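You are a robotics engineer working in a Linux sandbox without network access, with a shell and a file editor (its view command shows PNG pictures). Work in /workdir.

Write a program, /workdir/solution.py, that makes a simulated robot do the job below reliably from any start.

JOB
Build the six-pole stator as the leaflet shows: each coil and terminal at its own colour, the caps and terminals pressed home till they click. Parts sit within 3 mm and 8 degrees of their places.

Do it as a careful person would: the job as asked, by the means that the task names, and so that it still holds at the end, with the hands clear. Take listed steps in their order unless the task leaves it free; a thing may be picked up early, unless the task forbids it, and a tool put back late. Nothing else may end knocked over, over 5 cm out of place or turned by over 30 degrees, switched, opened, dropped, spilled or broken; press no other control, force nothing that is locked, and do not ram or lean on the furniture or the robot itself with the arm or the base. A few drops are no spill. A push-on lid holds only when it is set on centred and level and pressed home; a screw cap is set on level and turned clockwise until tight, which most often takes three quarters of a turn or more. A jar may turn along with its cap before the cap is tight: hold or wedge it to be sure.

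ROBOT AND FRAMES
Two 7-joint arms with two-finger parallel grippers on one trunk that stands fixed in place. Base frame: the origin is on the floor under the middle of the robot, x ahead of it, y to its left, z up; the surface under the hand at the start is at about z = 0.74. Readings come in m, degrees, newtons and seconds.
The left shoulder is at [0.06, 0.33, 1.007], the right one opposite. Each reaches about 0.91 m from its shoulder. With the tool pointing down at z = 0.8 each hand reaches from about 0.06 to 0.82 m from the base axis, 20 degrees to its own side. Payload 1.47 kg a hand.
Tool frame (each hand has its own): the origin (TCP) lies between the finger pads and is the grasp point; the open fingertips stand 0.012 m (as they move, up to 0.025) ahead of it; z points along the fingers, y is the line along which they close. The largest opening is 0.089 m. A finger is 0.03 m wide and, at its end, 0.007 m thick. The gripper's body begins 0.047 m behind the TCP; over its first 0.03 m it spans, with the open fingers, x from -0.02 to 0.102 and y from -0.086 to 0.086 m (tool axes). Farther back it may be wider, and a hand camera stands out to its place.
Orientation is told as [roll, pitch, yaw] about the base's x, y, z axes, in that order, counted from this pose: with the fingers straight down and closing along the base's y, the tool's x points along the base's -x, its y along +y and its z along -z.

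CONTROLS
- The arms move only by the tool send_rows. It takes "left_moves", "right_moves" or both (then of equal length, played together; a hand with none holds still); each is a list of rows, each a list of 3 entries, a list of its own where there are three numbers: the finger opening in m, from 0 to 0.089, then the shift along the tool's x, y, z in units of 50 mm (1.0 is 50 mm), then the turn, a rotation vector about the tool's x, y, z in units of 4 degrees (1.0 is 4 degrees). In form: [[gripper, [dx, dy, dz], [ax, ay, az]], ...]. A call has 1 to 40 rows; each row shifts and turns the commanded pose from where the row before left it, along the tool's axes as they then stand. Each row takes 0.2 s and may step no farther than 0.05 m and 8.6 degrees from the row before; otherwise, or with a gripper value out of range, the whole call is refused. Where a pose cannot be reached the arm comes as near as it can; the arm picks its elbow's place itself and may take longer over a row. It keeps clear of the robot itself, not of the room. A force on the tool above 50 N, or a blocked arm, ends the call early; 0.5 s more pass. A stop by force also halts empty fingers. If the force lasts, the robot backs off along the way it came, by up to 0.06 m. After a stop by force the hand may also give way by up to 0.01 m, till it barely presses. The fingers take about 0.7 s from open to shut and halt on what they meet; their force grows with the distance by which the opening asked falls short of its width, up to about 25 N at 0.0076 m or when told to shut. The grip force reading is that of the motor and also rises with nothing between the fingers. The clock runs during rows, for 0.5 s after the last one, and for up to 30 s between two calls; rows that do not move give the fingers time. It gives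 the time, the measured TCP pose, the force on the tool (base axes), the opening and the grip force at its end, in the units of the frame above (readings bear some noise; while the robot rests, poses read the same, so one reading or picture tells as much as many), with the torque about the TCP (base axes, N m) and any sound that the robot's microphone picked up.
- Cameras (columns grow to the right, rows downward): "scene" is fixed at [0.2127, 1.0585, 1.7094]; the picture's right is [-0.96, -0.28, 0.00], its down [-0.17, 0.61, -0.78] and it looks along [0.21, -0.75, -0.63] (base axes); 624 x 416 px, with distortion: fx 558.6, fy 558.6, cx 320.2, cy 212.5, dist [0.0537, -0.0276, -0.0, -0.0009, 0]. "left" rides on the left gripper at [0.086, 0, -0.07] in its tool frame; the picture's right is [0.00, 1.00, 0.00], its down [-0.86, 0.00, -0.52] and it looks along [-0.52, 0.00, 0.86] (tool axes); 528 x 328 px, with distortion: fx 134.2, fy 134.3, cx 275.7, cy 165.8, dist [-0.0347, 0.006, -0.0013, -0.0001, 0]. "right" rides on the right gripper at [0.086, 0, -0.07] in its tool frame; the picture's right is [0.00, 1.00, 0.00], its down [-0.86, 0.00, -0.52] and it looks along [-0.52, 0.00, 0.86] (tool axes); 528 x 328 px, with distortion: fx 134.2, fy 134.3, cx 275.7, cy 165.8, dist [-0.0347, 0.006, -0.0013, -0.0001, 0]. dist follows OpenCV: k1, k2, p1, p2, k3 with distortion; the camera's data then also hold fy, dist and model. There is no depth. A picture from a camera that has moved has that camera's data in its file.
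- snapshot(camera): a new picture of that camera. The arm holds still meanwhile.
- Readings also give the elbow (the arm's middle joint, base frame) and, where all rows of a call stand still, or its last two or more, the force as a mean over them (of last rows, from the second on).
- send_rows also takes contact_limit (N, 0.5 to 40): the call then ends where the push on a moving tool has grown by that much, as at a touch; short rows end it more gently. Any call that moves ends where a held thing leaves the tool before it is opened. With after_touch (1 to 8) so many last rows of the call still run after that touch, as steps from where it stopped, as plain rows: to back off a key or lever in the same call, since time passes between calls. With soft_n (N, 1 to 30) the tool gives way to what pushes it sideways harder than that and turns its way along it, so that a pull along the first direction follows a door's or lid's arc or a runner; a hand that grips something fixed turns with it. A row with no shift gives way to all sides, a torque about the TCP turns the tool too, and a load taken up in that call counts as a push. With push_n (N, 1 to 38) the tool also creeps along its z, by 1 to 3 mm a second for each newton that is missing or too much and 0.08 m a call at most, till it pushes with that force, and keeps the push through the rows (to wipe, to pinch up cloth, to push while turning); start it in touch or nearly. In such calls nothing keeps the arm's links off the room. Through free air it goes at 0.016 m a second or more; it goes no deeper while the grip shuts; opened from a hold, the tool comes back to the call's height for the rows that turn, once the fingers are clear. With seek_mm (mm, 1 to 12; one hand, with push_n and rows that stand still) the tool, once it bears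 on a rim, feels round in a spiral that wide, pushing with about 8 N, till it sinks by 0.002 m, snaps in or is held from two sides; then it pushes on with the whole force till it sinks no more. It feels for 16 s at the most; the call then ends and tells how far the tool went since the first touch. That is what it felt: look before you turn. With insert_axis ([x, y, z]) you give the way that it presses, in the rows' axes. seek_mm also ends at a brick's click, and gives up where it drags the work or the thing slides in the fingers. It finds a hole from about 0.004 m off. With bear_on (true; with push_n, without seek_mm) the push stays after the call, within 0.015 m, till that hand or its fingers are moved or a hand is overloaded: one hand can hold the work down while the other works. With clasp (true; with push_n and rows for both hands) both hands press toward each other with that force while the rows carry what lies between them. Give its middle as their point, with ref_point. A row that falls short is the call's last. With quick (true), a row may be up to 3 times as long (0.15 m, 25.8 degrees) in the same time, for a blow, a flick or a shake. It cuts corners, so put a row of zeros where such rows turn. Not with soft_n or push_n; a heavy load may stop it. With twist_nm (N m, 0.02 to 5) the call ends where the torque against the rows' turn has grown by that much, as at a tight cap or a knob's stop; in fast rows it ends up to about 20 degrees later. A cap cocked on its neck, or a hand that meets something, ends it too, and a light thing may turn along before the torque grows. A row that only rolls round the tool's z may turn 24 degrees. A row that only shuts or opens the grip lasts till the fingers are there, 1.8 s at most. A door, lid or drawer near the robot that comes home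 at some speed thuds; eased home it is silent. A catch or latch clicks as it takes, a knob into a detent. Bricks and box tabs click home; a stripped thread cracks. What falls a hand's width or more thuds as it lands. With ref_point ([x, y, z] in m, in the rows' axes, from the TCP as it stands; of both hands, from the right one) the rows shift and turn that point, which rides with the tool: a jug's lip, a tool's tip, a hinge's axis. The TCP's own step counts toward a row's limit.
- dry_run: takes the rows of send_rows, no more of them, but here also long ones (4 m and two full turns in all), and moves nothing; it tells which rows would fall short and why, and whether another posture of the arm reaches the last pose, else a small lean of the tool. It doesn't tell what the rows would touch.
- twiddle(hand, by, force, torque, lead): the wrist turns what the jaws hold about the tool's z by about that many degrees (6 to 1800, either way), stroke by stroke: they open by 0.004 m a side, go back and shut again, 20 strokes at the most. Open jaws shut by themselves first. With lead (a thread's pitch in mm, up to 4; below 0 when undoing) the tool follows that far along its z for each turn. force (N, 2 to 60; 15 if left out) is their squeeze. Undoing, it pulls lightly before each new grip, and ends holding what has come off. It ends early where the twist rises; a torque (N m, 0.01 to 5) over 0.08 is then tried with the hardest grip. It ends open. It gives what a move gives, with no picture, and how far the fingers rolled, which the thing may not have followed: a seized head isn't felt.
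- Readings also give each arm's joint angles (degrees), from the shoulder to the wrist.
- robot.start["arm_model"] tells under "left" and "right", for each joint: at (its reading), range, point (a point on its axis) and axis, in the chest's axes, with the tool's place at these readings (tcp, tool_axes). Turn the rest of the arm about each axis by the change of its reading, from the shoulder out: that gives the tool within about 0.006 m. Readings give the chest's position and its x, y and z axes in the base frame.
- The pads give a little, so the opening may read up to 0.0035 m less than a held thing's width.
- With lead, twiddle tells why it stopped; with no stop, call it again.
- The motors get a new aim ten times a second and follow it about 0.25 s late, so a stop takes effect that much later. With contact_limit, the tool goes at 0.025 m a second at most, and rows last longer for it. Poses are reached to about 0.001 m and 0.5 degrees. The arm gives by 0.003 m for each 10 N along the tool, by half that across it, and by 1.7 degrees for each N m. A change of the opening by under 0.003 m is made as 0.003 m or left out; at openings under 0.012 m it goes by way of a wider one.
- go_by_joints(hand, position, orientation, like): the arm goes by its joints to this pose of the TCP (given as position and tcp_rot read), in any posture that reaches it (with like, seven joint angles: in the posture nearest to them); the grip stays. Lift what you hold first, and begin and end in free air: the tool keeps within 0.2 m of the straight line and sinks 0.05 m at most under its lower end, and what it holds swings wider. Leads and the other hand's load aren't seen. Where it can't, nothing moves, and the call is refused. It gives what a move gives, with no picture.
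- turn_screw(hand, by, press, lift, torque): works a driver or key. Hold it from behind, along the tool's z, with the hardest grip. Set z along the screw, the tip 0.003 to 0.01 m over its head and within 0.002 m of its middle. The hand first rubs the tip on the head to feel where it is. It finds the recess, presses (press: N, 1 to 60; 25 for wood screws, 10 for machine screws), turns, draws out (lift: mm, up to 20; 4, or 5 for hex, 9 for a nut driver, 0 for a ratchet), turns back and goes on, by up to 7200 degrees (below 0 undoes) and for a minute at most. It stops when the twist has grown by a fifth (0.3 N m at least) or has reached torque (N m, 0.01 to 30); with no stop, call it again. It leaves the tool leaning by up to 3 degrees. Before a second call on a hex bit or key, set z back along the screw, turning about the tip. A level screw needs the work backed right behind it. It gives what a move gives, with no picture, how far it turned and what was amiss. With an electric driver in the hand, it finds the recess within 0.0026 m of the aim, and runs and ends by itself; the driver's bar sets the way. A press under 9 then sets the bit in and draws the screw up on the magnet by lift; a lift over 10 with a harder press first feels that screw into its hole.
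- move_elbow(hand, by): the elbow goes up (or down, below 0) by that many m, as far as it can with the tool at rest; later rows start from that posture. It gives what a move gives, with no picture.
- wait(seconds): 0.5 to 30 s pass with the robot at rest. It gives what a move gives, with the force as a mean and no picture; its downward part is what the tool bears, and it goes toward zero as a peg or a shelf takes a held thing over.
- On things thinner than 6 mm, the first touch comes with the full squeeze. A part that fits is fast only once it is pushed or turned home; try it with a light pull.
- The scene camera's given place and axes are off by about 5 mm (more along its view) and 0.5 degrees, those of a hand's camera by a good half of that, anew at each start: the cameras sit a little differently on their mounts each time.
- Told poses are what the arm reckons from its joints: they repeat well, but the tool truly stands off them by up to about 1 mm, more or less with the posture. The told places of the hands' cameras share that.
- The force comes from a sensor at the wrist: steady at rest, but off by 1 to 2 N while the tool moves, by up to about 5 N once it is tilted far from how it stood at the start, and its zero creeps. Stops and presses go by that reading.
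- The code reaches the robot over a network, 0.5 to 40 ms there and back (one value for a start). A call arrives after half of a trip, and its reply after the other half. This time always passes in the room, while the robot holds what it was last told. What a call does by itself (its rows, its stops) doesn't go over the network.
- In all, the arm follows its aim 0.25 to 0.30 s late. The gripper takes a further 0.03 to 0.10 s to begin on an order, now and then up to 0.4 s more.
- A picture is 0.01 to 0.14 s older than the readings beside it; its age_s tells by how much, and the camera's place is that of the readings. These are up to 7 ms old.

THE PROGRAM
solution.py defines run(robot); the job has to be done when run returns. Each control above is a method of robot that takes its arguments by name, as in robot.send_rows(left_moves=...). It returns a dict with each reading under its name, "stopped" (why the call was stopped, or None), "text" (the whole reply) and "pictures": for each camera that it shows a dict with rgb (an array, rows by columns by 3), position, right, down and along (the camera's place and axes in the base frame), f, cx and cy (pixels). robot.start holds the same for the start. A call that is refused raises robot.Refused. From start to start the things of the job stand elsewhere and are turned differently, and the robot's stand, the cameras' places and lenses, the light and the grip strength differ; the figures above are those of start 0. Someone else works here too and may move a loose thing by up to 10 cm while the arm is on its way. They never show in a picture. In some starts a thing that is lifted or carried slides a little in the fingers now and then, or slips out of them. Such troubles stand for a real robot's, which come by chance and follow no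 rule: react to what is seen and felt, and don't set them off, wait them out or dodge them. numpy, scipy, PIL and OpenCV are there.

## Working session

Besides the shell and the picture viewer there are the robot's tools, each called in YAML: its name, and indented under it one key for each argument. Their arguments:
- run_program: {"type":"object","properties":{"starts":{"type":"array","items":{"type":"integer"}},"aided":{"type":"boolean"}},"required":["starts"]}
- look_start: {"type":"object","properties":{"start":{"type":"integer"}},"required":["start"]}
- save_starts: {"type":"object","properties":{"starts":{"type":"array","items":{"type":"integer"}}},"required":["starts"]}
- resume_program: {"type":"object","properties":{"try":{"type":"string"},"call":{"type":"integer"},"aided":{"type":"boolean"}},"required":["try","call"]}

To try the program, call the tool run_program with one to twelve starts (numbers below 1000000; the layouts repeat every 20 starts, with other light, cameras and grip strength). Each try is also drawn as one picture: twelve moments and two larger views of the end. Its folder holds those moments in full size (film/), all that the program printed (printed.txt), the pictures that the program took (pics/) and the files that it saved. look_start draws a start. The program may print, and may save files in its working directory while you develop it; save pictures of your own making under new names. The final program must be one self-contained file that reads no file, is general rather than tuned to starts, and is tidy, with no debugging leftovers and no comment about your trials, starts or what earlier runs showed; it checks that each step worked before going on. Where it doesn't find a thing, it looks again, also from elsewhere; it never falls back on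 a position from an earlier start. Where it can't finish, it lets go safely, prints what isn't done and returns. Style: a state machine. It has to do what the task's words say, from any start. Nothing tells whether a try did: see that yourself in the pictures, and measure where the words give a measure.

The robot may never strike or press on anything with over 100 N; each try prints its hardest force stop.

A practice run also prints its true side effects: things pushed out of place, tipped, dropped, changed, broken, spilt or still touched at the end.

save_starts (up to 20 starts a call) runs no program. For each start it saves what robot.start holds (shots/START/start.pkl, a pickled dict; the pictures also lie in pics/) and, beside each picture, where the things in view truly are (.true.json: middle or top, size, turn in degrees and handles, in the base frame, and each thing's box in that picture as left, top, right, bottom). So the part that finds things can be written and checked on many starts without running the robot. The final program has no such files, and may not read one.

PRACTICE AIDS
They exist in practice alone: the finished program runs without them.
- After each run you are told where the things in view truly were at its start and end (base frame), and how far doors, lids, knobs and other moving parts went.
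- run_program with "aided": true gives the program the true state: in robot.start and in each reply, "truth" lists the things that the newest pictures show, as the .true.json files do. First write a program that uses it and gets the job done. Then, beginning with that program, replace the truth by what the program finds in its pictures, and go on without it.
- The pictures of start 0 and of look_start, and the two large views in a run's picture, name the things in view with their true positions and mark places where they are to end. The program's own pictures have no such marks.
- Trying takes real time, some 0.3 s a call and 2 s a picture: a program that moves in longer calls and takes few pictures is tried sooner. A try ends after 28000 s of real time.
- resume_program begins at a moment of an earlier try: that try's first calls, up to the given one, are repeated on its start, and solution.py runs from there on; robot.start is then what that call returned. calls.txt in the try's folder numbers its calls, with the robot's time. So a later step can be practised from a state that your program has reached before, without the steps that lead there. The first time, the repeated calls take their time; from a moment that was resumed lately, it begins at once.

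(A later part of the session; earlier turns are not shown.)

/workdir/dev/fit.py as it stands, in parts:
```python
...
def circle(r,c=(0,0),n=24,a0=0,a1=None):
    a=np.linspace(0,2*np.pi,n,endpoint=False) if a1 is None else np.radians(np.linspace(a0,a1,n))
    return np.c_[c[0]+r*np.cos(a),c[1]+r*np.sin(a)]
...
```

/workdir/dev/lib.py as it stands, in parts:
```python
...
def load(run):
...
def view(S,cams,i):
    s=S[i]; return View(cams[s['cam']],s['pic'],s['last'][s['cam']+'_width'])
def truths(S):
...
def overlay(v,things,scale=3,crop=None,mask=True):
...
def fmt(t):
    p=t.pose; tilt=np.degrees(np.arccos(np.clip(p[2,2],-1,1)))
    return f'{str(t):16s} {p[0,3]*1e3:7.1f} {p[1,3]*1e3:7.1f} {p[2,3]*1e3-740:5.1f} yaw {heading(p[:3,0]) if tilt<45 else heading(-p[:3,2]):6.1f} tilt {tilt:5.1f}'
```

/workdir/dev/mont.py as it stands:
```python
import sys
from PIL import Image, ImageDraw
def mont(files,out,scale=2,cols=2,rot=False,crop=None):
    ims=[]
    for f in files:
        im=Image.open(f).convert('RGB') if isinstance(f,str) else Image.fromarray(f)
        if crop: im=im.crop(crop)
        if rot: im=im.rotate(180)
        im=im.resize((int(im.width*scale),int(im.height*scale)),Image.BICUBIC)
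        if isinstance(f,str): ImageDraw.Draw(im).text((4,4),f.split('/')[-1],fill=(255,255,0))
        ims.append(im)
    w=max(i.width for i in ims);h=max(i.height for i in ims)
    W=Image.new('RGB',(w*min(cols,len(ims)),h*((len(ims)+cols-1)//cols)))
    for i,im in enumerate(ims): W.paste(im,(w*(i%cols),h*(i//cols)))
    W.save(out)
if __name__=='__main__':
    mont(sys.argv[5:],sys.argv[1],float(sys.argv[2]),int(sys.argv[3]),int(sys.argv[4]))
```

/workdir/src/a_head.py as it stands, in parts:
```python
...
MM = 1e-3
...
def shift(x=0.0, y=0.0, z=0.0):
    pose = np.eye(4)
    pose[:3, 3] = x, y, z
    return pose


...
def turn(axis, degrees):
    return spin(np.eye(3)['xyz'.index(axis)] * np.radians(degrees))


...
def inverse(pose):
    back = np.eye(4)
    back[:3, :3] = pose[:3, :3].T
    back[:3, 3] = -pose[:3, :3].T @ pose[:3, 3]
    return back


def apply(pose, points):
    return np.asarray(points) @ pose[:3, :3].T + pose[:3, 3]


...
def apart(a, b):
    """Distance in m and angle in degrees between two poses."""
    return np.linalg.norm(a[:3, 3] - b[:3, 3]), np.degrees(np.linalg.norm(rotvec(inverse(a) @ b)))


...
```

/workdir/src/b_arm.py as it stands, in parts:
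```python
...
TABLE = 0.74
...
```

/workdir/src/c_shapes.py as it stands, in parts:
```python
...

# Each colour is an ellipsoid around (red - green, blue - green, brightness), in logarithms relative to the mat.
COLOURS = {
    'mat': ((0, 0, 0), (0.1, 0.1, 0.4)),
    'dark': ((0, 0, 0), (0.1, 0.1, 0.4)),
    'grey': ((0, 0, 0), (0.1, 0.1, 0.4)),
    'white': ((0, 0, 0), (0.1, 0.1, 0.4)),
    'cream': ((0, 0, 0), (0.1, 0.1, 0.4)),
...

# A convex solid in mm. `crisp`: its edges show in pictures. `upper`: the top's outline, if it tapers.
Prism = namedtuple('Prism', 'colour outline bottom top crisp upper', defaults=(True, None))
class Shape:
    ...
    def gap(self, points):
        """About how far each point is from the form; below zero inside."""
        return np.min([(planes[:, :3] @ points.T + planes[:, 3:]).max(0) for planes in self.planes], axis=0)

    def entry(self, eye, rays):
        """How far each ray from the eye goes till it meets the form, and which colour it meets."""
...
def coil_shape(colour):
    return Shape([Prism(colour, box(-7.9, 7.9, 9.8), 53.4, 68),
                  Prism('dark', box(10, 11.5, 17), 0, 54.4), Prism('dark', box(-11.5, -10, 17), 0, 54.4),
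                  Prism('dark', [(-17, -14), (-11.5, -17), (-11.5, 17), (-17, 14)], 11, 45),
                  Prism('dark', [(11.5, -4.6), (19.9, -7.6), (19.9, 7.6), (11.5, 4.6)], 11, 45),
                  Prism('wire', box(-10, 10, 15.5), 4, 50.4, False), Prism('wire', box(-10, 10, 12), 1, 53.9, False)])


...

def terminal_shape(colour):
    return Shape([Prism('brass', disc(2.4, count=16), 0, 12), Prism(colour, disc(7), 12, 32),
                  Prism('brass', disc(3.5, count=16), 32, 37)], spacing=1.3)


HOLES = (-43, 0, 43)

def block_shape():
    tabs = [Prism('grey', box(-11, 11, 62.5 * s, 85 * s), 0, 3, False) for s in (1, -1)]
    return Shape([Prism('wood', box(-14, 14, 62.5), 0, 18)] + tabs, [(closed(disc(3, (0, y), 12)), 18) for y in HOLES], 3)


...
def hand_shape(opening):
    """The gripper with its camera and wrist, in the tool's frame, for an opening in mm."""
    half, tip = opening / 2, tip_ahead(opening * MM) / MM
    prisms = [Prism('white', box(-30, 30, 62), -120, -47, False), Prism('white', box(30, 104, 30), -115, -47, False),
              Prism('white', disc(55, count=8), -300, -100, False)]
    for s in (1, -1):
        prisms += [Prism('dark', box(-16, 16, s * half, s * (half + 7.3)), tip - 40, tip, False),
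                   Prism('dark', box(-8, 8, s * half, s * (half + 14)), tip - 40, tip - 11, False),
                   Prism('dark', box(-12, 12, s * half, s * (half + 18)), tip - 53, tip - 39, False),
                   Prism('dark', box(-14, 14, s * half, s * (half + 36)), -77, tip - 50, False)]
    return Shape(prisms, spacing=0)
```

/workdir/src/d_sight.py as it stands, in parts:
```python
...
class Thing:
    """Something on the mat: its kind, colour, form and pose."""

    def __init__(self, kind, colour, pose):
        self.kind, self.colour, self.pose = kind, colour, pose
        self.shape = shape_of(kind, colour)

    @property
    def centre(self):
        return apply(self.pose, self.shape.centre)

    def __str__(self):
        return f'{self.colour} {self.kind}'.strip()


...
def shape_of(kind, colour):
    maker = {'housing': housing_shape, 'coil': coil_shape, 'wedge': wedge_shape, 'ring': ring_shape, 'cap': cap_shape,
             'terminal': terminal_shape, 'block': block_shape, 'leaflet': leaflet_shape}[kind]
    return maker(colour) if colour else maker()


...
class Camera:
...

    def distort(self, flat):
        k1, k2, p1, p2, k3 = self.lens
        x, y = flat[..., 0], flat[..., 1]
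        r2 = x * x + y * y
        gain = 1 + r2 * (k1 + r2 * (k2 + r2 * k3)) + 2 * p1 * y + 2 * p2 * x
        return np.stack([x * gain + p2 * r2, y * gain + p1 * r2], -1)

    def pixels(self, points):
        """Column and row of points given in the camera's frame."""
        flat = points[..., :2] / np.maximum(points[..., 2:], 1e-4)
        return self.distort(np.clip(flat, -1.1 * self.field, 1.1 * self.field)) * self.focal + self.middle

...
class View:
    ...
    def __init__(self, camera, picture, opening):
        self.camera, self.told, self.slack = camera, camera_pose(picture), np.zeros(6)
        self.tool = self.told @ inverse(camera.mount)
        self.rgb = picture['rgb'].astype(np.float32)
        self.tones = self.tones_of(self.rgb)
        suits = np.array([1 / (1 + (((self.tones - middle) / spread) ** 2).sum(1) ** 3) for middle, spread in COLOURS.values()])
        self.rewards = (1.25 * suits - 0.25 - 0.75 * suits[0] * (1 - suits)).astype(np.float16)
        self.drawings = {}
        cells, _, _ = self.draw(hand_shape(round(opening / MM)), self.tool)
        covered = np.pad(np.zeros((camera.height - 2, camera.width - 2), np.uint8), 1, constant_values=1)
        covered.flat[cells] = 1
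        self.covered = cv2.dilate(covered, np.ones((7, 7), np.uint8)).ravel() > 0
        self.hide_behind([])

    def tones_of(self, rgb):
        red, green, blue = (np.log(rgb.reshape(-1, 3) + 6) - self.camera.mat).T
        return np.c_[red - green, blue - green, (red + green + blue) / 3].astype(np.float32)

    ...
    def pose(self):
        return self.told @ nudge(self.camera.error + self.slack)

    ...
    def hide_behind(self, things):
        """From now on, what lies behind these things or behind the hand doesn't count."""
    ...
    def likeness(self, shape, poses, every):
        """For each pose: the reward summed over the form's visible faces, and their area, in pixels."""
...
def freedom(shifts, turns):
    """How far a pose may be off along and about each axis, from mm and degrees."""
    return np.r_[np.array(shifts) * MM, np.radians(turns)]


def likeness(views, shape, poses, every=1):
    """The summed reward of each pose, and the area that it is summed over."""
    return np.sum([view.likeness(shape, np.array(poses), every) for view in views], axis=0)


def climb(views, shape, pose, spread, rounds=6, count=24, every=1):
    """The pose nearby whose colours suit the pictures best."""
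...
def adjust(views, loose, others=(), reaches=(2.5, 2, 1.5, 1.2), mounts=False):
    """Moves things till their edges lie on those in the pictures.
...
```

View /tmp/a.png

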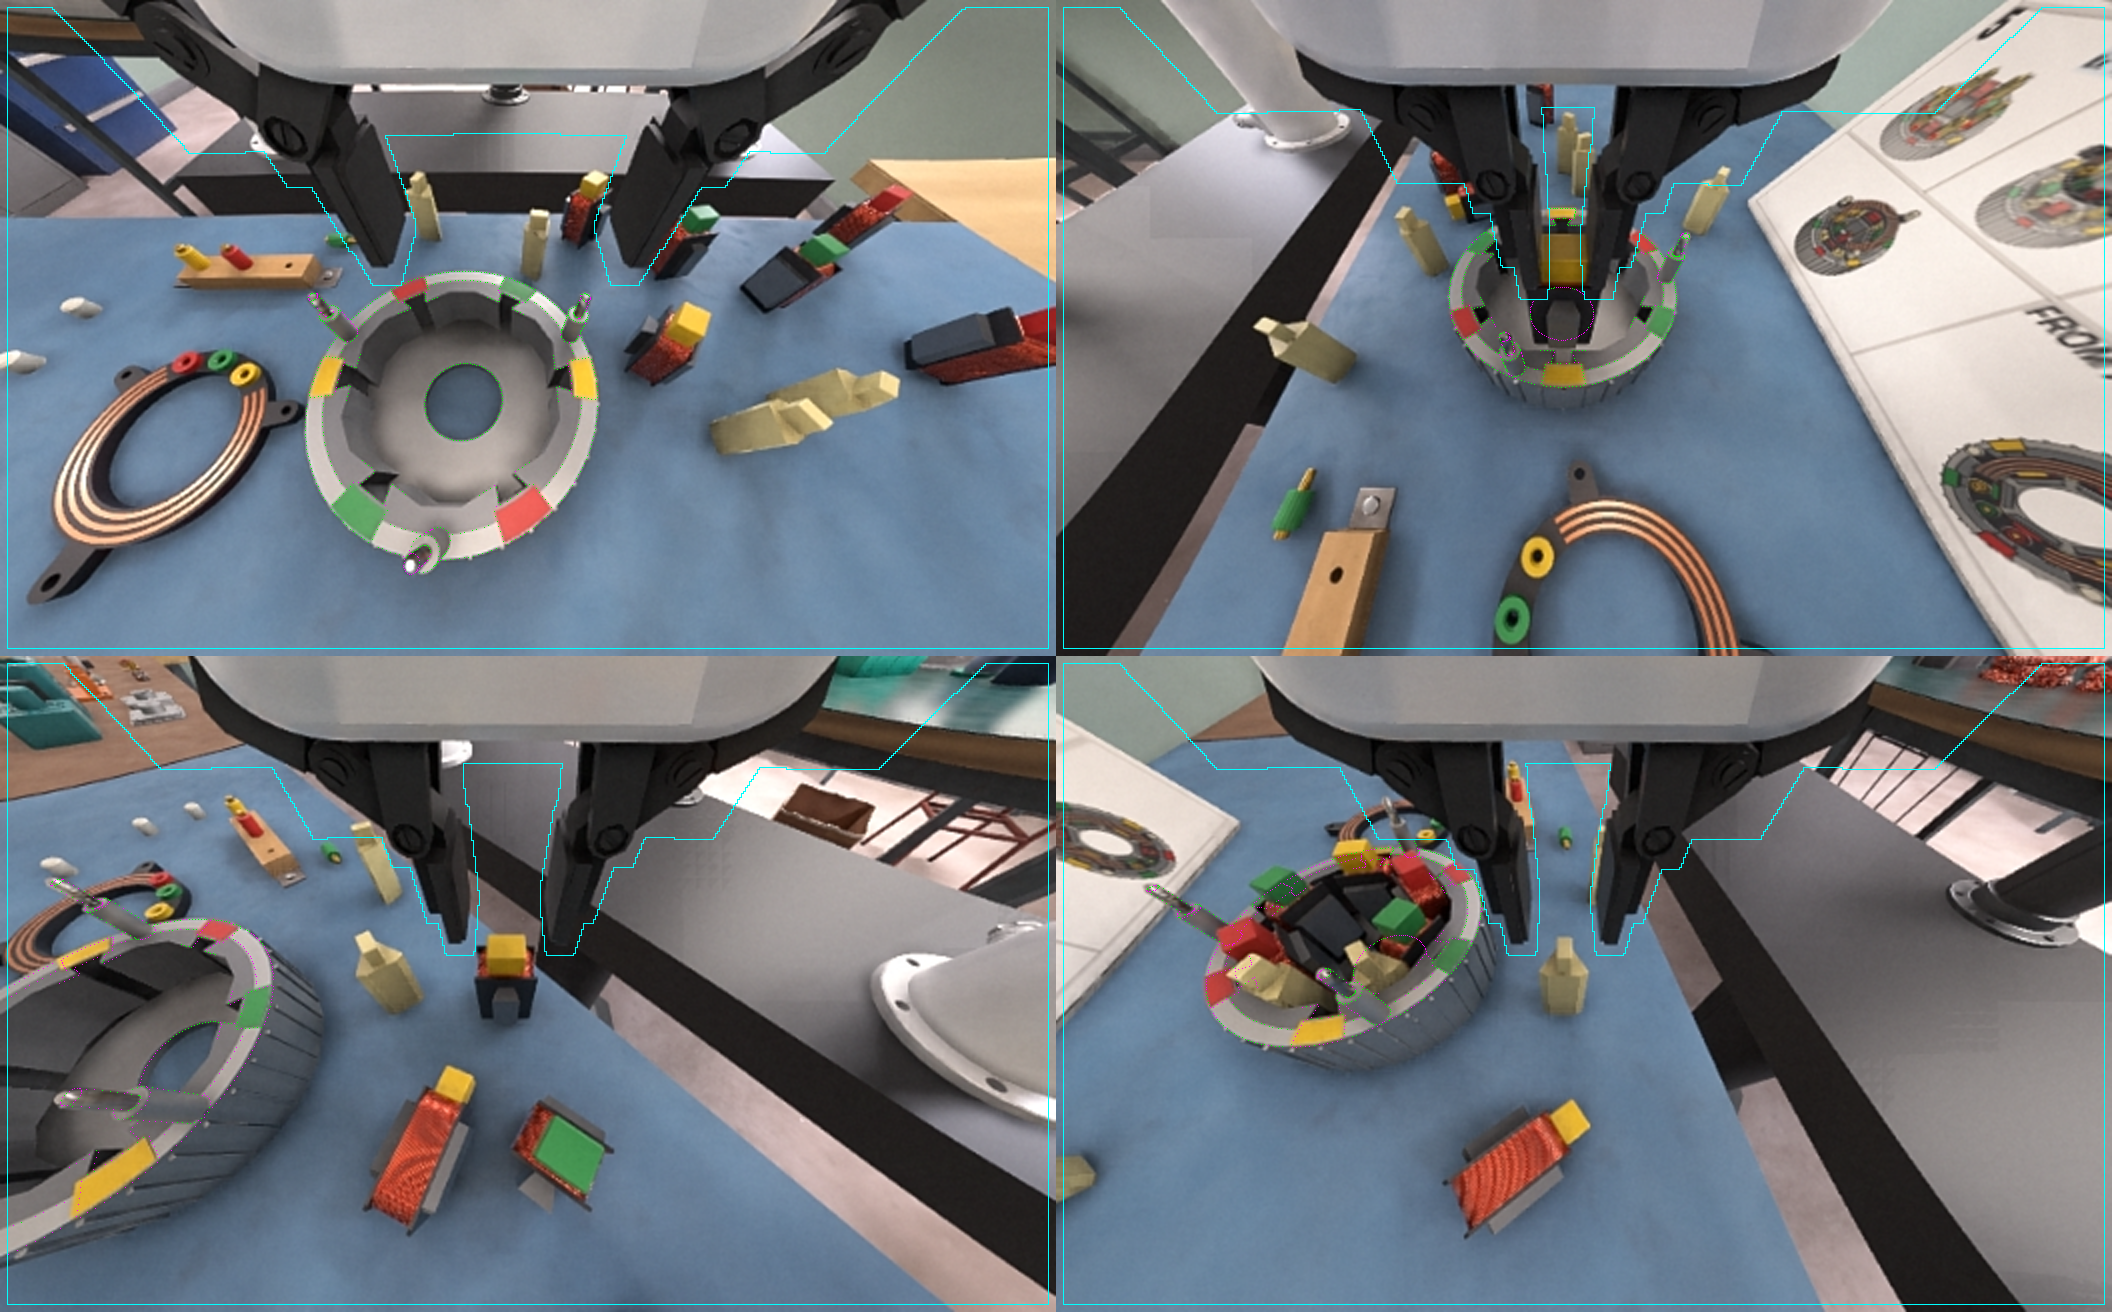

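```bash
cd /workdir; cat > /tmp/t2.py <<'E'
exec(open('/workdir/dev/lib.py').read())
S,cams=load('004_start1'); V=[view(S,cams,i) for i in range(24,33)]
H=Thing('housing','',shift(0.4696,-0.030,TABLE))
print(adjust(V,[(H,H.pose,freedom([10,10,.01],[.01,.01,3]))],[],(5,4,3,2,1.5,1.2),True),fmt(H),cams['right'].error[:3]*1e3,np.degrees(cams['right'].error[3:]))
e=cams['right'].error
S,cams=load('005_start1'); cams['right'].error=e
ims=[]
for i in (0,2,4,6):
    v=view(S,cams,i); w=S[i]['last']['right_width']; sc=6
    im=cv2.resize((255*(v.rgb/255)**0.5).astype(np.uint8),None,fx=sc,fy=sc,interpolation=cv2.INTER_CUBIC)
    for h in hand_shape(round(w*1e3)).hulls[3:7]:
        n=4; pr=[(i,(i+1)%n) for i in range(n)]+[(i,i+n) for i in range(n)]+[(4+i,4+(i+1)%n) for i in range(n)]
        uv=v.camera.pixels(apply(inverse(v.pose)@v.tool,np.concatenate([np.linspace(h[a],h[b],25) for a,b in pr])))
        for q in uv: cv2.circle(im,tuple(((q+.5)*sc).astype(int).tolist()),1,(0,255,0),-1)
    x0=int(v.camera.middle[0])+(20 if i==0 else -30)
    ims.append(im[170*sc:290*sc,x0*sc:(x0+85)*sc][::-1,::-1].copy())
mont(ims,'/tmp/a.png',1,4)
E
python3 /tmp/t2.py
```

```text
[np.float64(0.8776678192440682)] housing            469.3   -30.3   0.0 yaw   -0.4 tilt   0.0 [ 0.73 -2.43 -0.87] [-0.13 -0.11 -0.09]
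```

View /tmp/a.png

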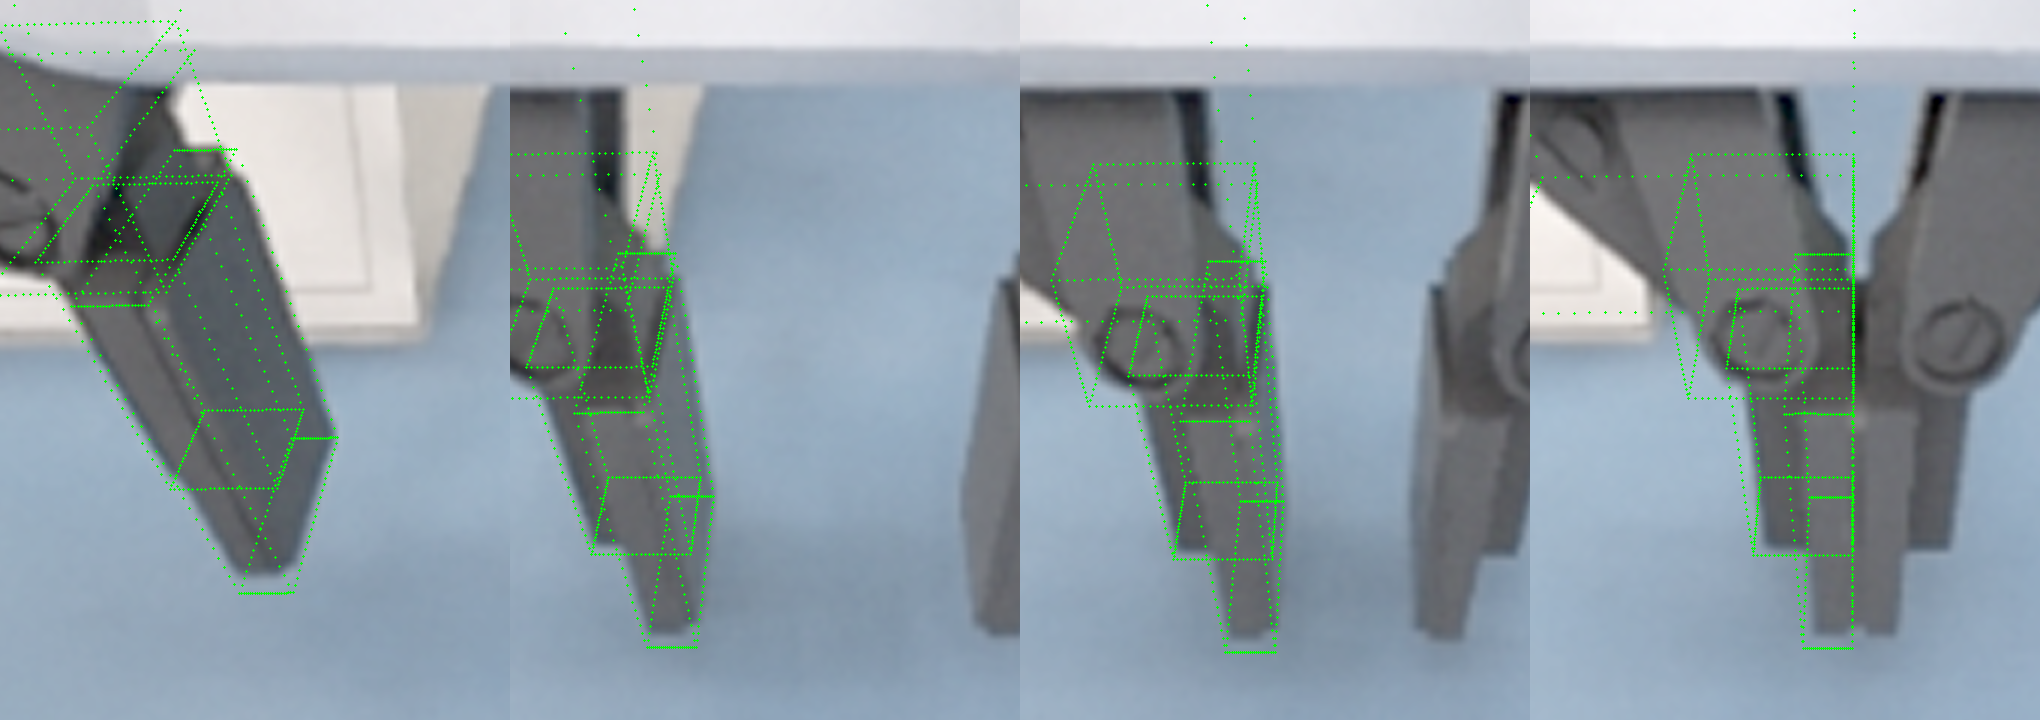

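```bash
cd /workdir; sed -i "s/box(-16, 16, s \* half, s \* (half + 7.3))/box(-15, 15, s * half, s * (half + 7.2))/; s/np.ones((7, 7), np.uint8)).ravel() > 0/np.ones((5, 5), np.uint8)).ravel() > 0/" src/c_shapes.py src/d_sight.py
cat > dev/colstat.py <<'E'
def gather(V,things,out,key):
    for v in V:
        v.hide_behind(things); H,W=v.rgb.shape[:2]
        lab=v.known.copy(); lab[v.covered]=255
        who=np.zeros(len(lab),np.uint8); dep=np.full(len(lab),9.)
        for t in things:
            _,c,d,_=v.drawings[t]; f=d<dep[c]; dep[c[f]]=d[f]; who[c[f]]=['housing','coil','wedge','ring','cap','terminal','block','leaflet'].index(t.kind)+1
        r=v.camera.rays@v.pose[:3,:3].T; p=v.pose[:3,3]+r*((TABLE-v.pose[2,3])/np.minimum(r[:,2],-1e-3))[:,None]
        c=things[0].pose[:3,3]; off=(abs(p[:,0]-c[0]+0.01)>0.17)|(abs(p[:,1]-c[1])>0.42); lab[(who==0)&off]=255
        L=(lab.astype(np.uint16)*16+who).reshape(H,W); k=np.ones((3,3),np.uint8); pure=(cv2.erode(L,k)==cv2.dilate(L,k)).ravel()|((who==6)&(lab==6))
        for code in np.unique(L.ravel()[pure]):
            if code//16==255: continue
            t=v.tones[pure&(L.ravel()==code)]
            out.setdefault((list(COLOURS)[code//16],int(code%16)),{}).setdefault(key,[]).append(t[::max(1,len(t)//400)])
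def plot(out):
    import matplotlib; matplotlib.use('Agg'); import matplotlib.pyplot as plt
    f,ax=plt.subplots(1,2,figsize=(20,10)); rng=np.random.default_rng(0)
    for i,(k,d) in enumerate(sorted(out.items())):
        t=np.concatenate([np.concatenate(x)[rng.integers(0,sum(map(len,x)),1500//len(d))] for x in d.values()])
        q=np.percentile(t,[5,50,95],axis=0); print(k,len(d),q.T.ravel())
        c=plt.cm.tab20(i%20)
        for a,j in zip(ax,(1,2)): a.scatter(t[:,0],t[:,j],s=2,color=c); a.text(q[1,0],q[1,j],f'{k[0]}{k[1]}')
    plt.tight_layout(); plt.savefig('/tmp/a.png',dpi=90)
E
cat > /tmp/t3.py <<'E'
exec(open('/workdir/dev/lib.py').read()); exec(open('/workdir/dev/colstat.py').read())
S,cams=load('004_start1'); out={}
T=truths(S)+[Thing('terminal','green',shift(0.304,-0.171,0.747)@turn('z',86)@turn('y',-90)@shift(z=-0.0185))]
print([str(t) for t in T])
H=Thing('housing','',shift(0.4696,-0.030,TABLE))
for r in (range(9),range(24,33)):
    V=[view(S,cams,i) for i in r]; adjust(V,[(H,H.pose,freedom([10,10,.01],[.01,.01,3]))],[],(5,4,3,2,1.5,1.2),True)
V=[view(S,cams,i) for i in range(33,42)]
B=Thing('block','',shift(0.350,-0.245,TABLE))
T+=[Thing('terminal',c,shift(0.350,y,0.7455)) for c,y in (('red',-0.245),('yellow',-0.287))]
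print(adjust(V,[(t,t.pose,freedom([5,5,3],[.01,.01,3])) for t in [B]+T[-2:]],[],(5,4,3,2,1.5,1.2)),[fmt(t) for t in [B]+T[-2:]])
mont([overlay(V[i],[B]+T[-3:],5,(B.centre,90)) for i in (4,5,7)],'/tmp/b.png',0.75,3)
for h,r in (('l',range(0,24,2)),('r',range(24,48,2))): gather([view(S,cams,i) for i in r],[H,B]+T,out,h)
plot(out)
E
python3 /tmp/t3.py
```

```text
['green terminal']
[np.float64(0.8220562390158173), np.float64(0.7385740402193784), np.float64(0.692063492063492)] ['block              349.5  -247.9   0.4 yaw   -0.5 tilt   0.0', 'red terminal       349.3  -245.5   5.5 yaw    0.3 tilt   0.0', 'yellow terminal    348.9  -287.4   5.7 yaw    0.4 tilt   0.0']Traceback (most recent call last):
  File "/tmp/t3.py", line 14, in <module>
    plot(out)
    ~~~~^^^^^
  File "<string>", line 16, in plot
ModuleNotFoundError: No module named 'matplotlib'
```

View /tmp/b.png

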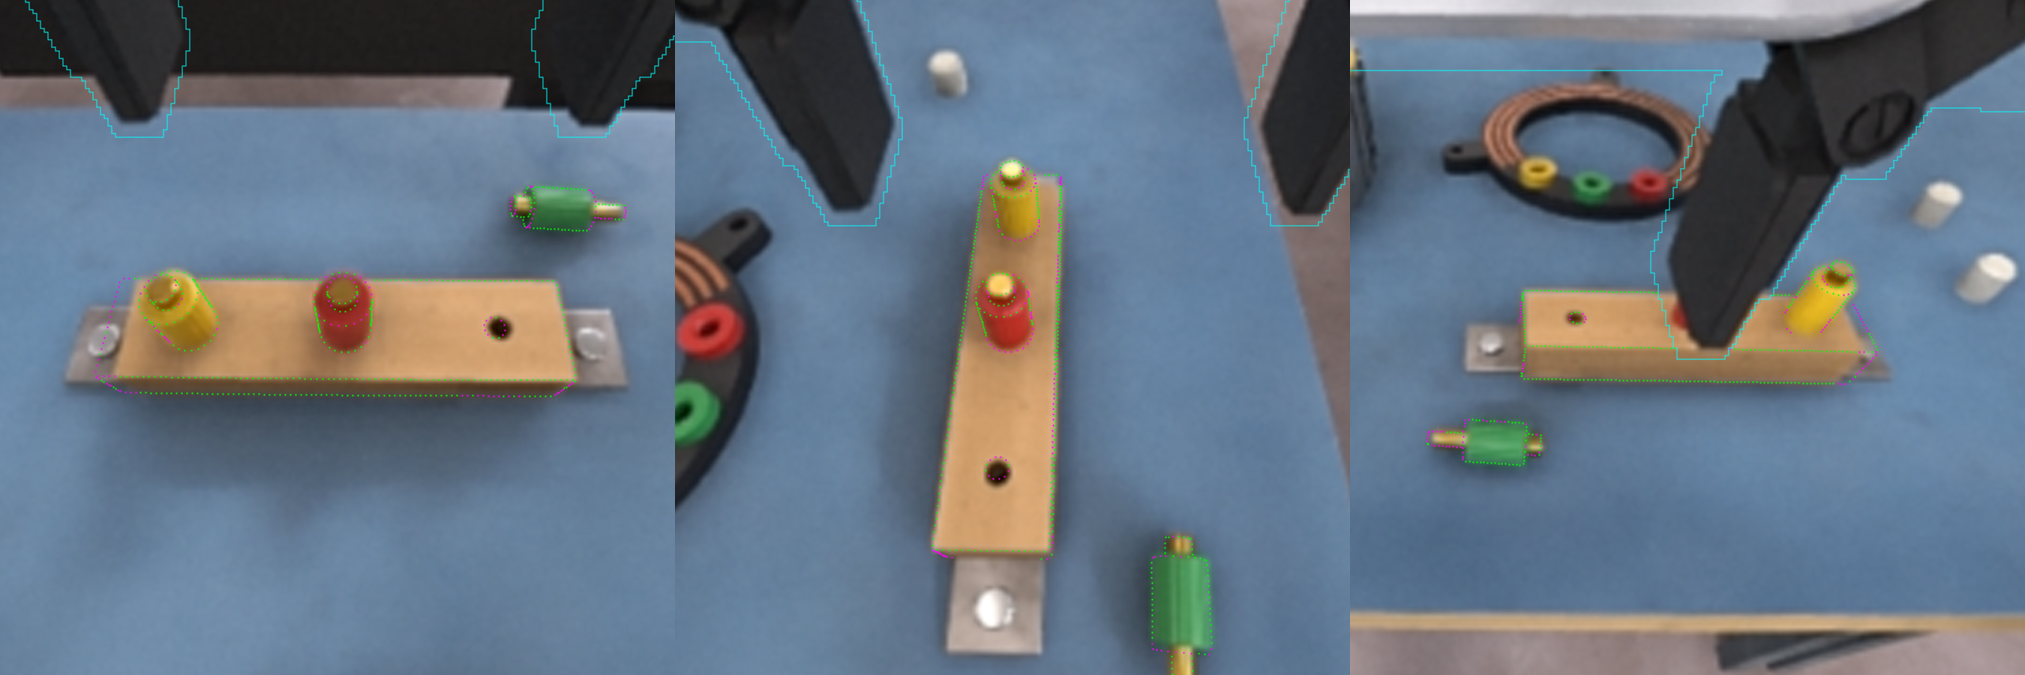

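```bash
cd /workdir; sed -i "s/HOLES = (-43, 0, 43)/HOLES = (-42, 0, 42)/; s/62.5 \* s, 85 \* s), 0, 3,/60 * s, 82 * s), 0, 4,/; s/box(-14, 14, 62.5), 0, 18)/box(-14, 14, 60), 0, 18)/" src/c_shapes.py
python3 - <<'E'
s=open('/workdir/dev/colstat.py').read()
s=s[:s.index('def plot')]+'''def plot(out):
    im=np.full((900,1800,3),255,np.uint8); rng=np.random.default_rng(0); tx=[]
    def xy(t,j): return np.c_[(t[:,0]+1)*230+(j-1)*900,(1-t[:,j])*270+50].astype(int)
    for j in (1,2):
        for g in np.arange(-2,3.1,.5):
            p=xy(np.array([[g,g,g]]),j)[0].tolist(); cv2.line(im,(p[0],0),(p[0],900),(225,225,225)); cv2.line(im,((j-1)*900,p[1]),(j*900,p[1]),(225,225,225))
    for i,(k,d) in enumerate(sorted(out.items())):
        t=np.concatenate([np.concatenate(x)[rng.integers(0,sum(map(len,x)),1200//len(d))] for x in d.values()])
        q=np.percentile(t,[5,50,95],axis=0); print(k,len(d),q.T.ravel())
        c=cv2.cvtColor(np.uint8([[[i*47%180,255,140+100*(i%2)]]]),cv2.COLOR_HSV2RGB)[0,0].tolist()
        for j in (1,2):
            for p in xy(t,j): cv2.circle(im,p.tolist(),1,c,-1)
            tx.append((f'{k[0]}{k[1]}',xy(q[1:2],j)[0].tolist()))
    for s,p in tx: cv2.putText(im,s,p,0,.5,(0,0,0),2)
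    cv2.imwrite('/tmp/a.png',im[...,::-1])
'''
open('/workdir/dev/colstat.py','w').write(s)
s=open('/tmp/t3.py').read().replace("T=truths(S)+","T=[t for t in truths(load('010_start1')[0][:1])+truths(load('011_start21')[0][:1]) if t.kind in('coil','wedge') and np.linalg.norm(t.centre[:2]-(.438,.111))>.01]+[Thing('ring','',shift(.4945,-.2301,TABLE)@turn('z',-10))]+[Thing('cap','',shift(x,y,TABLE)) for x,y in[(0.444,-0.391),(0.391,-0.388),(0.522,-0.358)]]+[Thing('coil','yellow',shift(.438,.111,TABLE)@turn('z',-124)@shift(-.0015))]+")
open('/tmp/t3.py','w').write(s)
E
python3 /tmp/t3.py
```

```text
['yellow coil', 'green coil', 'red coil', 'green coil', 'red coil', 'wedge', 'wedge', 'wedge', 'wedge', 'wedge', 'wedge', 'yellow coil', 'green coil', 'red coil', 'green coil', 'red coil', 'wedge', 'wedge', 'wedge', 'wedge', 'wedge', 'wedge', 'ring', 'cap', 'cap', 'cap', 'yellow coil', 'green terminal']
[np.float64(0.9376718606782768), np.float64(0.7252747252747253), np.float64(0.7004754358161648)] ['block              349.4  -245.5   0.5 yaw   -0.5 tilt   0.0', 'red terminal       349.3  -245.5   5.6 yaw    0.2 tilt   0.0', 'yellow terminal    348.9  -287.4   5.7 yaw    0.0 tilt   0.0']
('brass', 6) 2 [ 0.08  0.36  0.89 -1.41 -0.7  -0.16 -1.05 -0.2   0.35]
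('cream', 3) 2 [ 0.23  0.29  0.33 -0.56 -0.49 -0.31 -0.43 -0.02  0.45]
('dark', 2) 2 [ 0.02  0.15  0.35 -0.19 -0.07  0.02 -1.79 -0.76 -0.28]
('dark', 4) 2 [ 0.04  0.25  0.45 -0.29 -0.14  0.04 -1.62 -0.9  -0.24]
('green', 1) 2 [-0.45 -0.3  -0.08 -0.72 -0.63 -0.46 -0.29 -0.15  0.05]
('green', 2) 2 [-0.69 -0.48 -0.09 -0.78 -0.71 -0.39 -0.92 -0.56  0.13]
('green', 4) 2 [-1.01 -0.38 -0.13 -1.09 -0.62 -0.46 -1.63 -0.32  0.08]
('green', 6) 2 [-0.58 -0.43 -0.23 -0.77 -0.69 -0.48 -0.99 -0.49 -0.09]
('grey', 1) 2 [ 0.14  0.23  0.27 -0.22 -0.17 -0.1  -0.75 -0.24  0.33]
('grey', 7) 2 [ 0.24  0.31  0.4  -0.34 -0.23 -0.18 -0.48 -0.1   0.35]
('mat', 0) 2 [-0.02  0.01  0.06 -0.03 -0.    0.02 -0.3  -0.03  0.15]
('red', 1) 2 [ 0.85  1.17  1.32 -0.28 -0.25 -0.2  -0.34 -0.21  0.04]
('red', 2) 2 [ 0.9   1.37  1.59 -0.3  -0.22 -0.05 -1.08 -0.79 -0.2 ]
('red', 4) 2 [ 0.84  1.18  2.38 -0.32 -0.21 -0.17 -2.13 -0.37  0.11]
('red', 6) 2 [ 0.98  1.42  1.54 -0.64 -0.38 -0.23 -1.13 -0.75 -0.35]
('track', 4) 2 [ 0.43  0.59  0.75 -0.56 -0.42 -0.32 -0.63 -0.14  0.37]
('white', 5) 2 [ 0.18  0.24  0.26 -0.25 -0.22 -0.15 -0.17  0.25  0.64]
('wire', 2) 2 [ 0.6   0.96  1.22 -0.55 -0.27 -0.1  -1.36 -0.91 -0.37]
('wood', 7) 2 [ 0.42  0.47  0.51 -0.58 -0.52 -0.4  -0.71 -0.1   0.29]
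('yellow', 1) 2 [ 0.38  0.43  0.45 -1.37 -1.21 -0.71 -0.05  0.08  0.23]
('yellow', 2) 2 [ 0.36  0.43  0.49 -1.77 -1.33 -0.64 -0.58  0.02  0.46]
('yellow', 4) 2 [ 0.37  0.42  0.59 -2.4  -1.1  -0.72 -1.32  0.02  0.33]
('yellow', 6) 2 [ 0.42  0.49  0.53 -1.78 -1.54 -0.85 -0.64 -0.37  0.  ]
```

View /tmp/a.png

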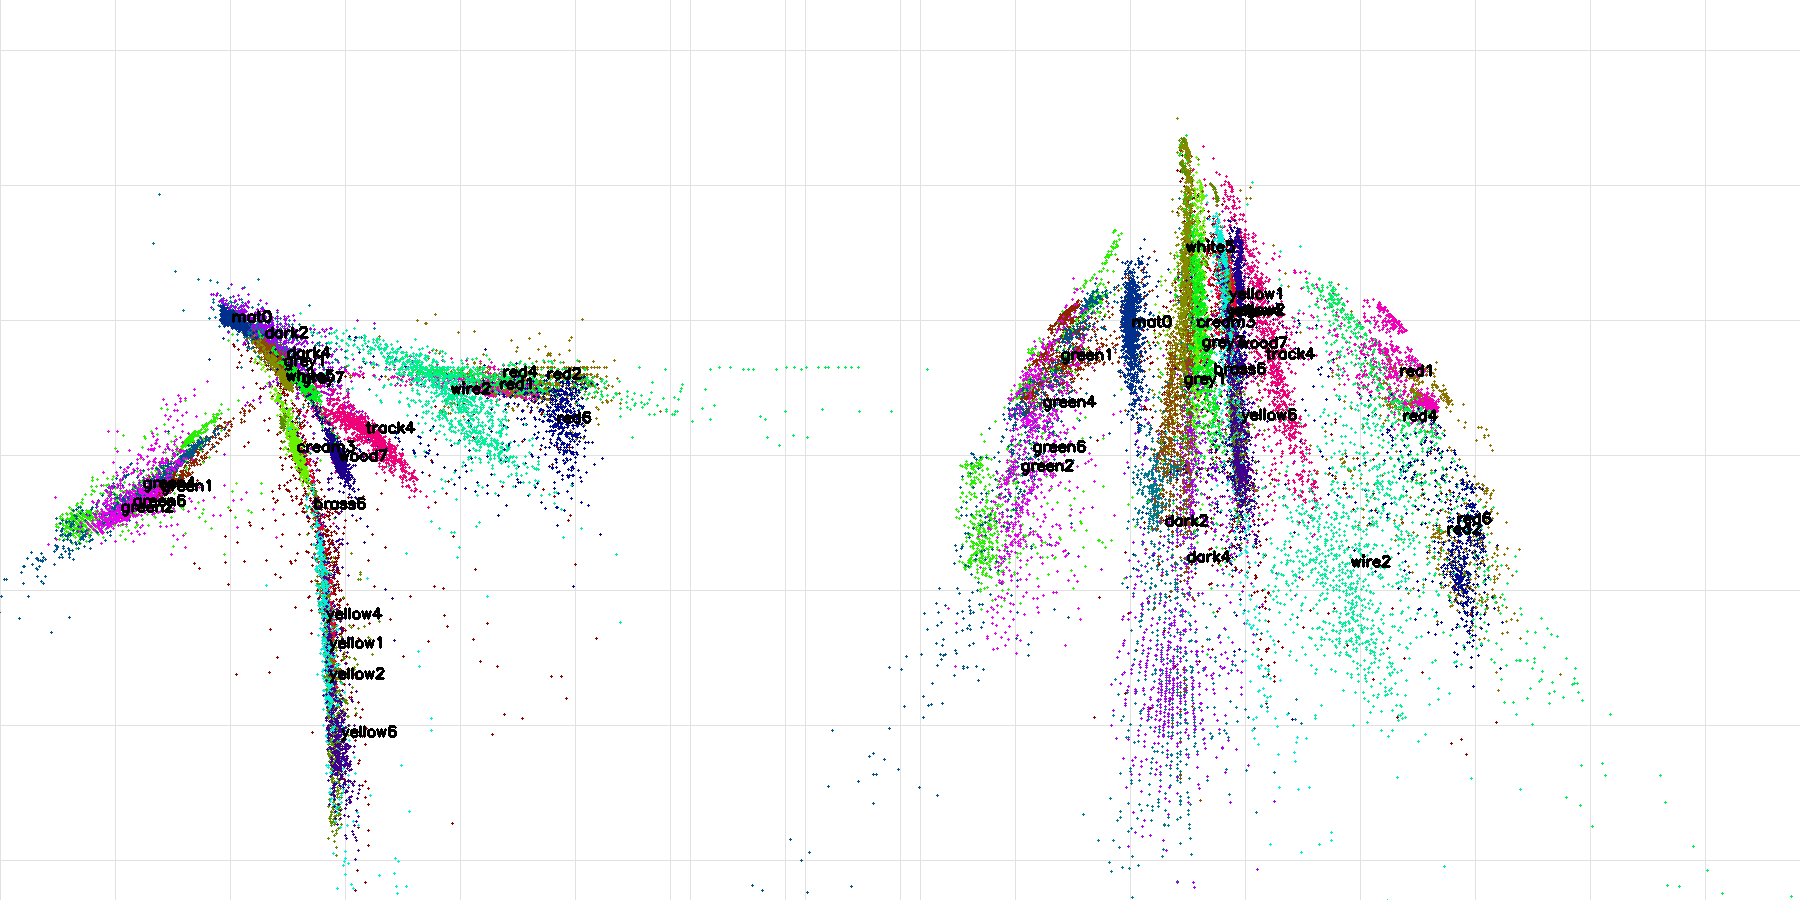

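```bash
cd /workdir; python3 - <<'E'
s=open('src/c_shapes.py').read()
a=s.index('# Each colour is'); b=s.index('# A convex solid')
s=s[:a]+'''# Tints are (red - green, blue - green), in logarithms relative to the mat. Each colour is a line between
# two tints, how far from that line it may lie, and its range of brightness.
COLOURS = {
    'mat': ((0, 0), (0.02, -0.01), 0.1, -0.8, 0.4),
    'dark': ((0.08, -0.05), (0.35, -0.2), 0.17, -4, -0.45),
    'grey': ((0.16, -0.11), (0.28, -0.22), 0.09, -1.5, 0.7),
    'white': ((0.17, -0.15), (0.27, -0.23), 0.09, -0.15, 2),
    'cream': ((0.25, -0.38), (0.32, -0.58), 0.11, -0.7, 1),
    'wood': ((0.43, -0.43), (0.52, -0.6), 0.11, -0.9, 0.7),
    'brass': ((0.27, -0.42), (0.45, -1.2), 0.22, -1.1, 1),
    'track': ((0.45, -0.33), (0.75, -0.56), 0.14, -1, 0.8),
    'wire': ((0.6, -0.2), (1.15, -0.35), 0.26, -2, 0),
    'red': ((0.85, -0.23), (2.5, -0.3), 0.27, -2.2, 0.4),
    'green': ((-0.15, -0.48), (-1, -0.95), 0.22, -1.7, 0.5),
    'yellow': ((0.4, -0.9), (0.5, -2.5), 0.22, -1.3, 0.9),
}

'''+s[b:]
s=s.replace("Prism('dark', [(-17, -14)","Prism('grey', [(-17, -14)").replace("Prism('dark', [(11.5, -4.6)","Prism('grey', [(11.5, -4.6)")
open('src/c_shapes.py','w').write(s)
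s=open('src/d_sight.py').read()
a=s.index("        self.tones = self.tones_of"); b=s.index("        self.rewards =")
s=s[:a]+"        suits = camera.suits(self.rgb)\n"+s[b:]
a=s.index("    def tones_of"); b=s.index("    @property\n    def pose")
s=s[:a]+s[b:]
s=s.replace('''    def distort(self, flat):''','''    def suits(self, rgb):
        """For each colour, how well each pixel suits it, from 0 to 1."""
        red, green, blue = np.log(rgb.reshape(-1, 3).T + 6) - self.mat[:, None].astype(np.float32)
        redness, blueness, brightness, suits = red - green, blue - green, (red + green + blue) / 3, []
        for (x0, y0), (x1, y1), radius, darkest, brightest in COLOURS.values():
            x, y, dx, dy = redness - x0, blueness - y0, x1 - x0, y1 - y0
            share = np.clip((x * dx + y * dy) / (dx * dx + dy * dy), 0, 1)
            off = ((x - share * dx) ** 2 + (y - share * dy) ** 2) / radius ** 2
            off += (brightness - np.clip(brightness, darkest, brightest)) ** 2 / 0.15 ** 2
            suits.append(1 / (1 + off * off * off))
        return np.array(suits)

    def distort(self, flat):''')
open('src/d_sight.py','w').write(s)
s=open('dev/colstat.py').read()
s=s.replace("t=v.tones[pure","t=tones(v)[pure").replace("def gather","def tones(v):\n    r,g,b=(np.log(v.rgb.reshape(-1,3)+6)-v.camera.mat).T; return np.c_[r-g,b-g,(r+g+b)/3]\ndef gather")
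open('dev/colstat.py','w').write(s)
E
cat > src/e_find.py <<'E'


# ------------------------------------------------------------------ finding things

MAT = ((0.18, -0.6), (0.92, 0.6))
ROUND = ('cap', 'terminal')
IN_BLOCK = shift(z=5.6 * MM)
LYING = turn('y', 90)

# For each kind: a point on it (mm) with the colour that shows there (its own, if none is given),
# the ways it usually rests, and the ways it may rest after a fall.
Looks = namedtuple('Looks', 'key colour usual fallen')
LOOKS = {
    'housing': Looks((0, 75, 51), 'yellow', [np.eye(4)], []),
    'leaflet': Looks((20, 0, 38), 'white', [np.eye(4)], []),
    'ring': Looks((-52.9, 0, 13), 'green', [np.eye(4)], []),
    'block': Looks((0, 20, 17), 'wood', [np.eye(4)], []),
    'coil': Looks((0, 0, 62), '', [np.eye(4)], [LYING @ turn('z', roll) for roll in (0, 42, 90, 180, 270, 318)]),
    'wedge': Looks((0, 0, 35), 'cream', [np.eye(4)], [LYING @ turn('z', roll) for roll in (0, 120, 240)]),
    'terminal': Looks((0, 0, 22), '', [LYING, IN_BLOCK], []),
    'cap': Looks((0, 0, 8), 'white', [np.eye(4)], [LYING, turn('y', 180)]),
}
LEVEL = freedom([1, 1, 0], [0, 0, 0])


def resting(shape, attitude):
    return shift(z=TABLE + max(0, -apply(attitude, shape.corners)[:, 2].min())) @ attitude


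def spots_of(views, colour, height, area, count):
    """Points at one height where the pictures agree on a colour, the likeliest first."""
    grid = np.stack(np.meshgrid(*(np.arange(low, high, 4 * MM) for low, high in zip(*area)), [height]), -1)[:, :, 0]
    total, weight = np.zeros(grid.shape[:2]), np.full(grid.shape[:2], 3.0)
    for view in views:
        points = apply(inverse(view.pose), grid)
        cells, distances = view.camera.cells(points), np.linalg.norm(points, axis=-1)
        share = (distances < view.depth[cells]) / distances ** 2
        total += share * view.rewards[list(COLOURS).index(colour), cells]
        weight += share
    votes = ndimage.gaussian_filter(total / weight, 0.8)
    peaks = (votes == ndimage.maximum_filter(votes, 7)) & (votes > 0.05)
    return grid[peaks][np.argsort(-votes[peaks])[:count]]


def quality(views, thing):
    """How well the pictures bear the thing out: 1 if fully, about -1 where they show the bare mat."""
    reward, area = likeness(views, thing.shape, [thing.pose])[:, 0]
    return reward / (area + 15)


def settle(views, thing, yaws, scale=1.0):
    """Tries the thing in the given poses, and moves it to the best place near the best of them."""
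    shape = thing.shape
    every = max(1, len(shape.points) // 300)
    rewards, areas = likeness(views, shape, yaws, every)
    if (rewards / (areas + 15)).max() < -0.35:
        return False
    spread = freedom([max(4, 60 * shape.radius)] * 2 + [0], [0, 0, 12]) * scale
    order = np.argsort(-rewards)
    other = next((i for i in order if apart(yaws[i], yaws[order[0]])[1] > 50), None)
    poses = [climb(views, shape, yaws[i], spread, every=every) for i in (order[0], other) if i is not None]
    thing.pose = poses[likeness(views, shape, poses)[0].argmax()]
    return True


def overlap(one, other):
    if np.linalg.norm(one.centre - other.centre) > one.shape.radius + other.shape.radius:
        return False
    return any((b.shape.gap(apply(inverse(b.pose) @ a.pose, a.shape.points[::5])) < -1.5 * MM).mean() > 0.06
               for a, b in ((one, other), (other, one)))


def find(views, wanted, known, area=MAT, fallen=False):
    """Looks for the wanted things, given as (kind, colour), among the known ones. Gives those found."""
    wanted, found = list(wanted), []
    for kind, looks in LOOKS.items():
        guesses = []
        for colour in sorted({colour for name, colour in wanted if name == kind}):
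            for view in views:
                view.hide_behind([*known, *found])
            shape = shape_of(kind, colour)
            for attitude in looks.usual + (looks.fallen if fallen else []):
                rest = resting(shape, attitude)
                key = apply(rest, np.array(looks.key) * MM)
                angles = [0] if kind in ROUND and abs(rest[2, 2]) > 0.5 else range(0, 360, 15)
                for spot in spots_of(views, looks.colour or colour, key[2], area, 6 + 2 * wanted.count((kind, colour))):
                    guess = Thing(kind, colour, None)
                    if settle(views, guess, [shift(*spot) @ turn('z', a) @ shift(*-key) @ rest for a in angles]):
                        guesses.append((quality(views, guess), guess))
        for merit, guess in sorted(guesses, key=lambda entry: -entry[0]):
            DEBUG.append((merit, guess))
            if merit > 0.15 and (kind, guess.colour) in wanted and not any(overlap(guess, t) for t in [*known, *found]):
                wanted.remove((kind, guess.colour))
                found.append(guess)
                guess.merit = merit
    return found
DEBUG = []
E
cat > /tmp/t4.py <<'E'
exec(open('/workdir/dev/lib.py').read())
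C3=('red','green','yellow')
ALL=[(k,'') for k in('housing','leaflet','ring','block')]+[('coil',c) for c in C3*2]+[('wedge','')]*6+[('terminal',c) for c in C3]+[('cap','')]*3
for run in sys.argv[1:]:
    S,cams=load(run); t=time.time(); DEBUG.clear()
    V=[view(S,cams,i) for i in range(len(S)) if S[i]['tag']=='survey']; t1=time.time()
    F=find(V,ALL,[]); print(run,len(F),round(t1-t,1),round(time.time()-t1,1)); T=truths(S)
    for f in F:
        m=min([t for t in T if t.kind==f.kind],key=lambda t:np.linalg.norm(t.centre-f.centre),default=None)
        print(fmt(f),f'q {f.merit:.2f}','' if m is None else f'err {np.linalg.norm(m.centre-f.centre)*1e3:.1f} {apart(m.pose,f.pose)[1]:.0f}')
    print('rejected',[(round(float(m),2),str(g)) for m,g in DEBUG if g not in F and m>-0.05 and not any(overlap(g,f) for f in F)])
mont([overlay(V[i],F,2) for i in (0,1,5,6)],'/tmp/a.png',1,2)
E
python3 /tmp/t4.py 013_start27
```

```text
013_start27 22 0.4 9.0
housing            421.1   -30.9  -0.0 yaw   -0.5 tilt   0.0 q 0.79 
leaflet            633.8    78.3   0.0 yaw  -11.4 tilt   0.0 q 0.80 
ring               417.9  -276.6   0.0 yaw    5.1 tilt   0.0 q 0.61 err 9.1 1
block              456.6   576.3   0.0 yaw   89.6 tilt   0.0 q 0.76 
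red coil           418.2   342.1  -0.0 yaw -124.4 tilt   0.0 q 0.63 err 5.0 177
red coil           536.0   252.8   0.0 yaw  162.5 tilt   0.0 q 0.59 err 2.4 1
green coil         472.3   207.1   0.0 yaw -145.4 tilt   0.0 q 0.47 err 2.3 5
yellow coil        247.9   119.6   0.0 yaw  -82.0 tilt   0.0 q 0.44 err 3.9 162
yellow coil        419.8   115.7   0.0 yaw -108.8 tilt   0.0 q 0.41 err 0.5 1
green coil         279.2   221.2   0.0 yaw   49.2 tilt   0.0 q 0.41 err 2.3 3
wedge              451.5   415.8   0.0 yaw -155.0 tilt   0.0 q 0.83 err 3.5 6
wedge              272.2   308.3  -0.0 yaw -127.3 tilt   0.0 q 0.83 err 2.8 2
wedge              259.7   -65.3   0.0 yaw -101.7 tilt   0.0 q 0.80 err 1.5 5
wedge              343.4   332.0   0.0 yaw  127.4 tilt   0.0 q 0.77 err 3.1 11
wedge              268.9    13.4   0.0 yaw    5.4 tilt   0.0 q 0.77 err 2.7 152
wedge              356.1   142.5   0.0 yaw   41.3 tilt   0.0 q 0.76 err 1.9 14
green terminal     274.5   -99.0   7.0 yaw   50.1 tilt  90.0 q 0.62 
yellow terminal    277.6  -349.5   7.0 yaw  -17.9 tilt  90.0 q 0.60 
red terminal       286.6  -182.5   7.0 yaw -170.3 tilt  90.0 q 0.51 
cap                569.0  -258.9   0.0 yaw  -34.4 tilt   0.0 q 0.80 err 1.3 1
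cap                533.9  -279.2   0.0 yaw   21.5 tilt   0.0 q 0.78 err 1.9 85
cap                517.7  -428.4   0.0 yaw   10.4 tilt   0.0 q 0.74 err 3.0 67
rejected [(0.76, 'housing'), (0.48, 'housing'), (0.76, 'block'), (0.76, 'block'), (0.75, 'block'), (0.73, 'block'), (0.51, 'wedge'), (0.5, 'wedge'), (0.48, 'wedge'), (0.48, 'wedge'), (0.46, 'wedge'), (0.45, 'wedge'), (0.44, 'wedge'), (0.43, 'wedge'), (0.38, 'wedge'), (0.07, 'yellow terminal')]
```

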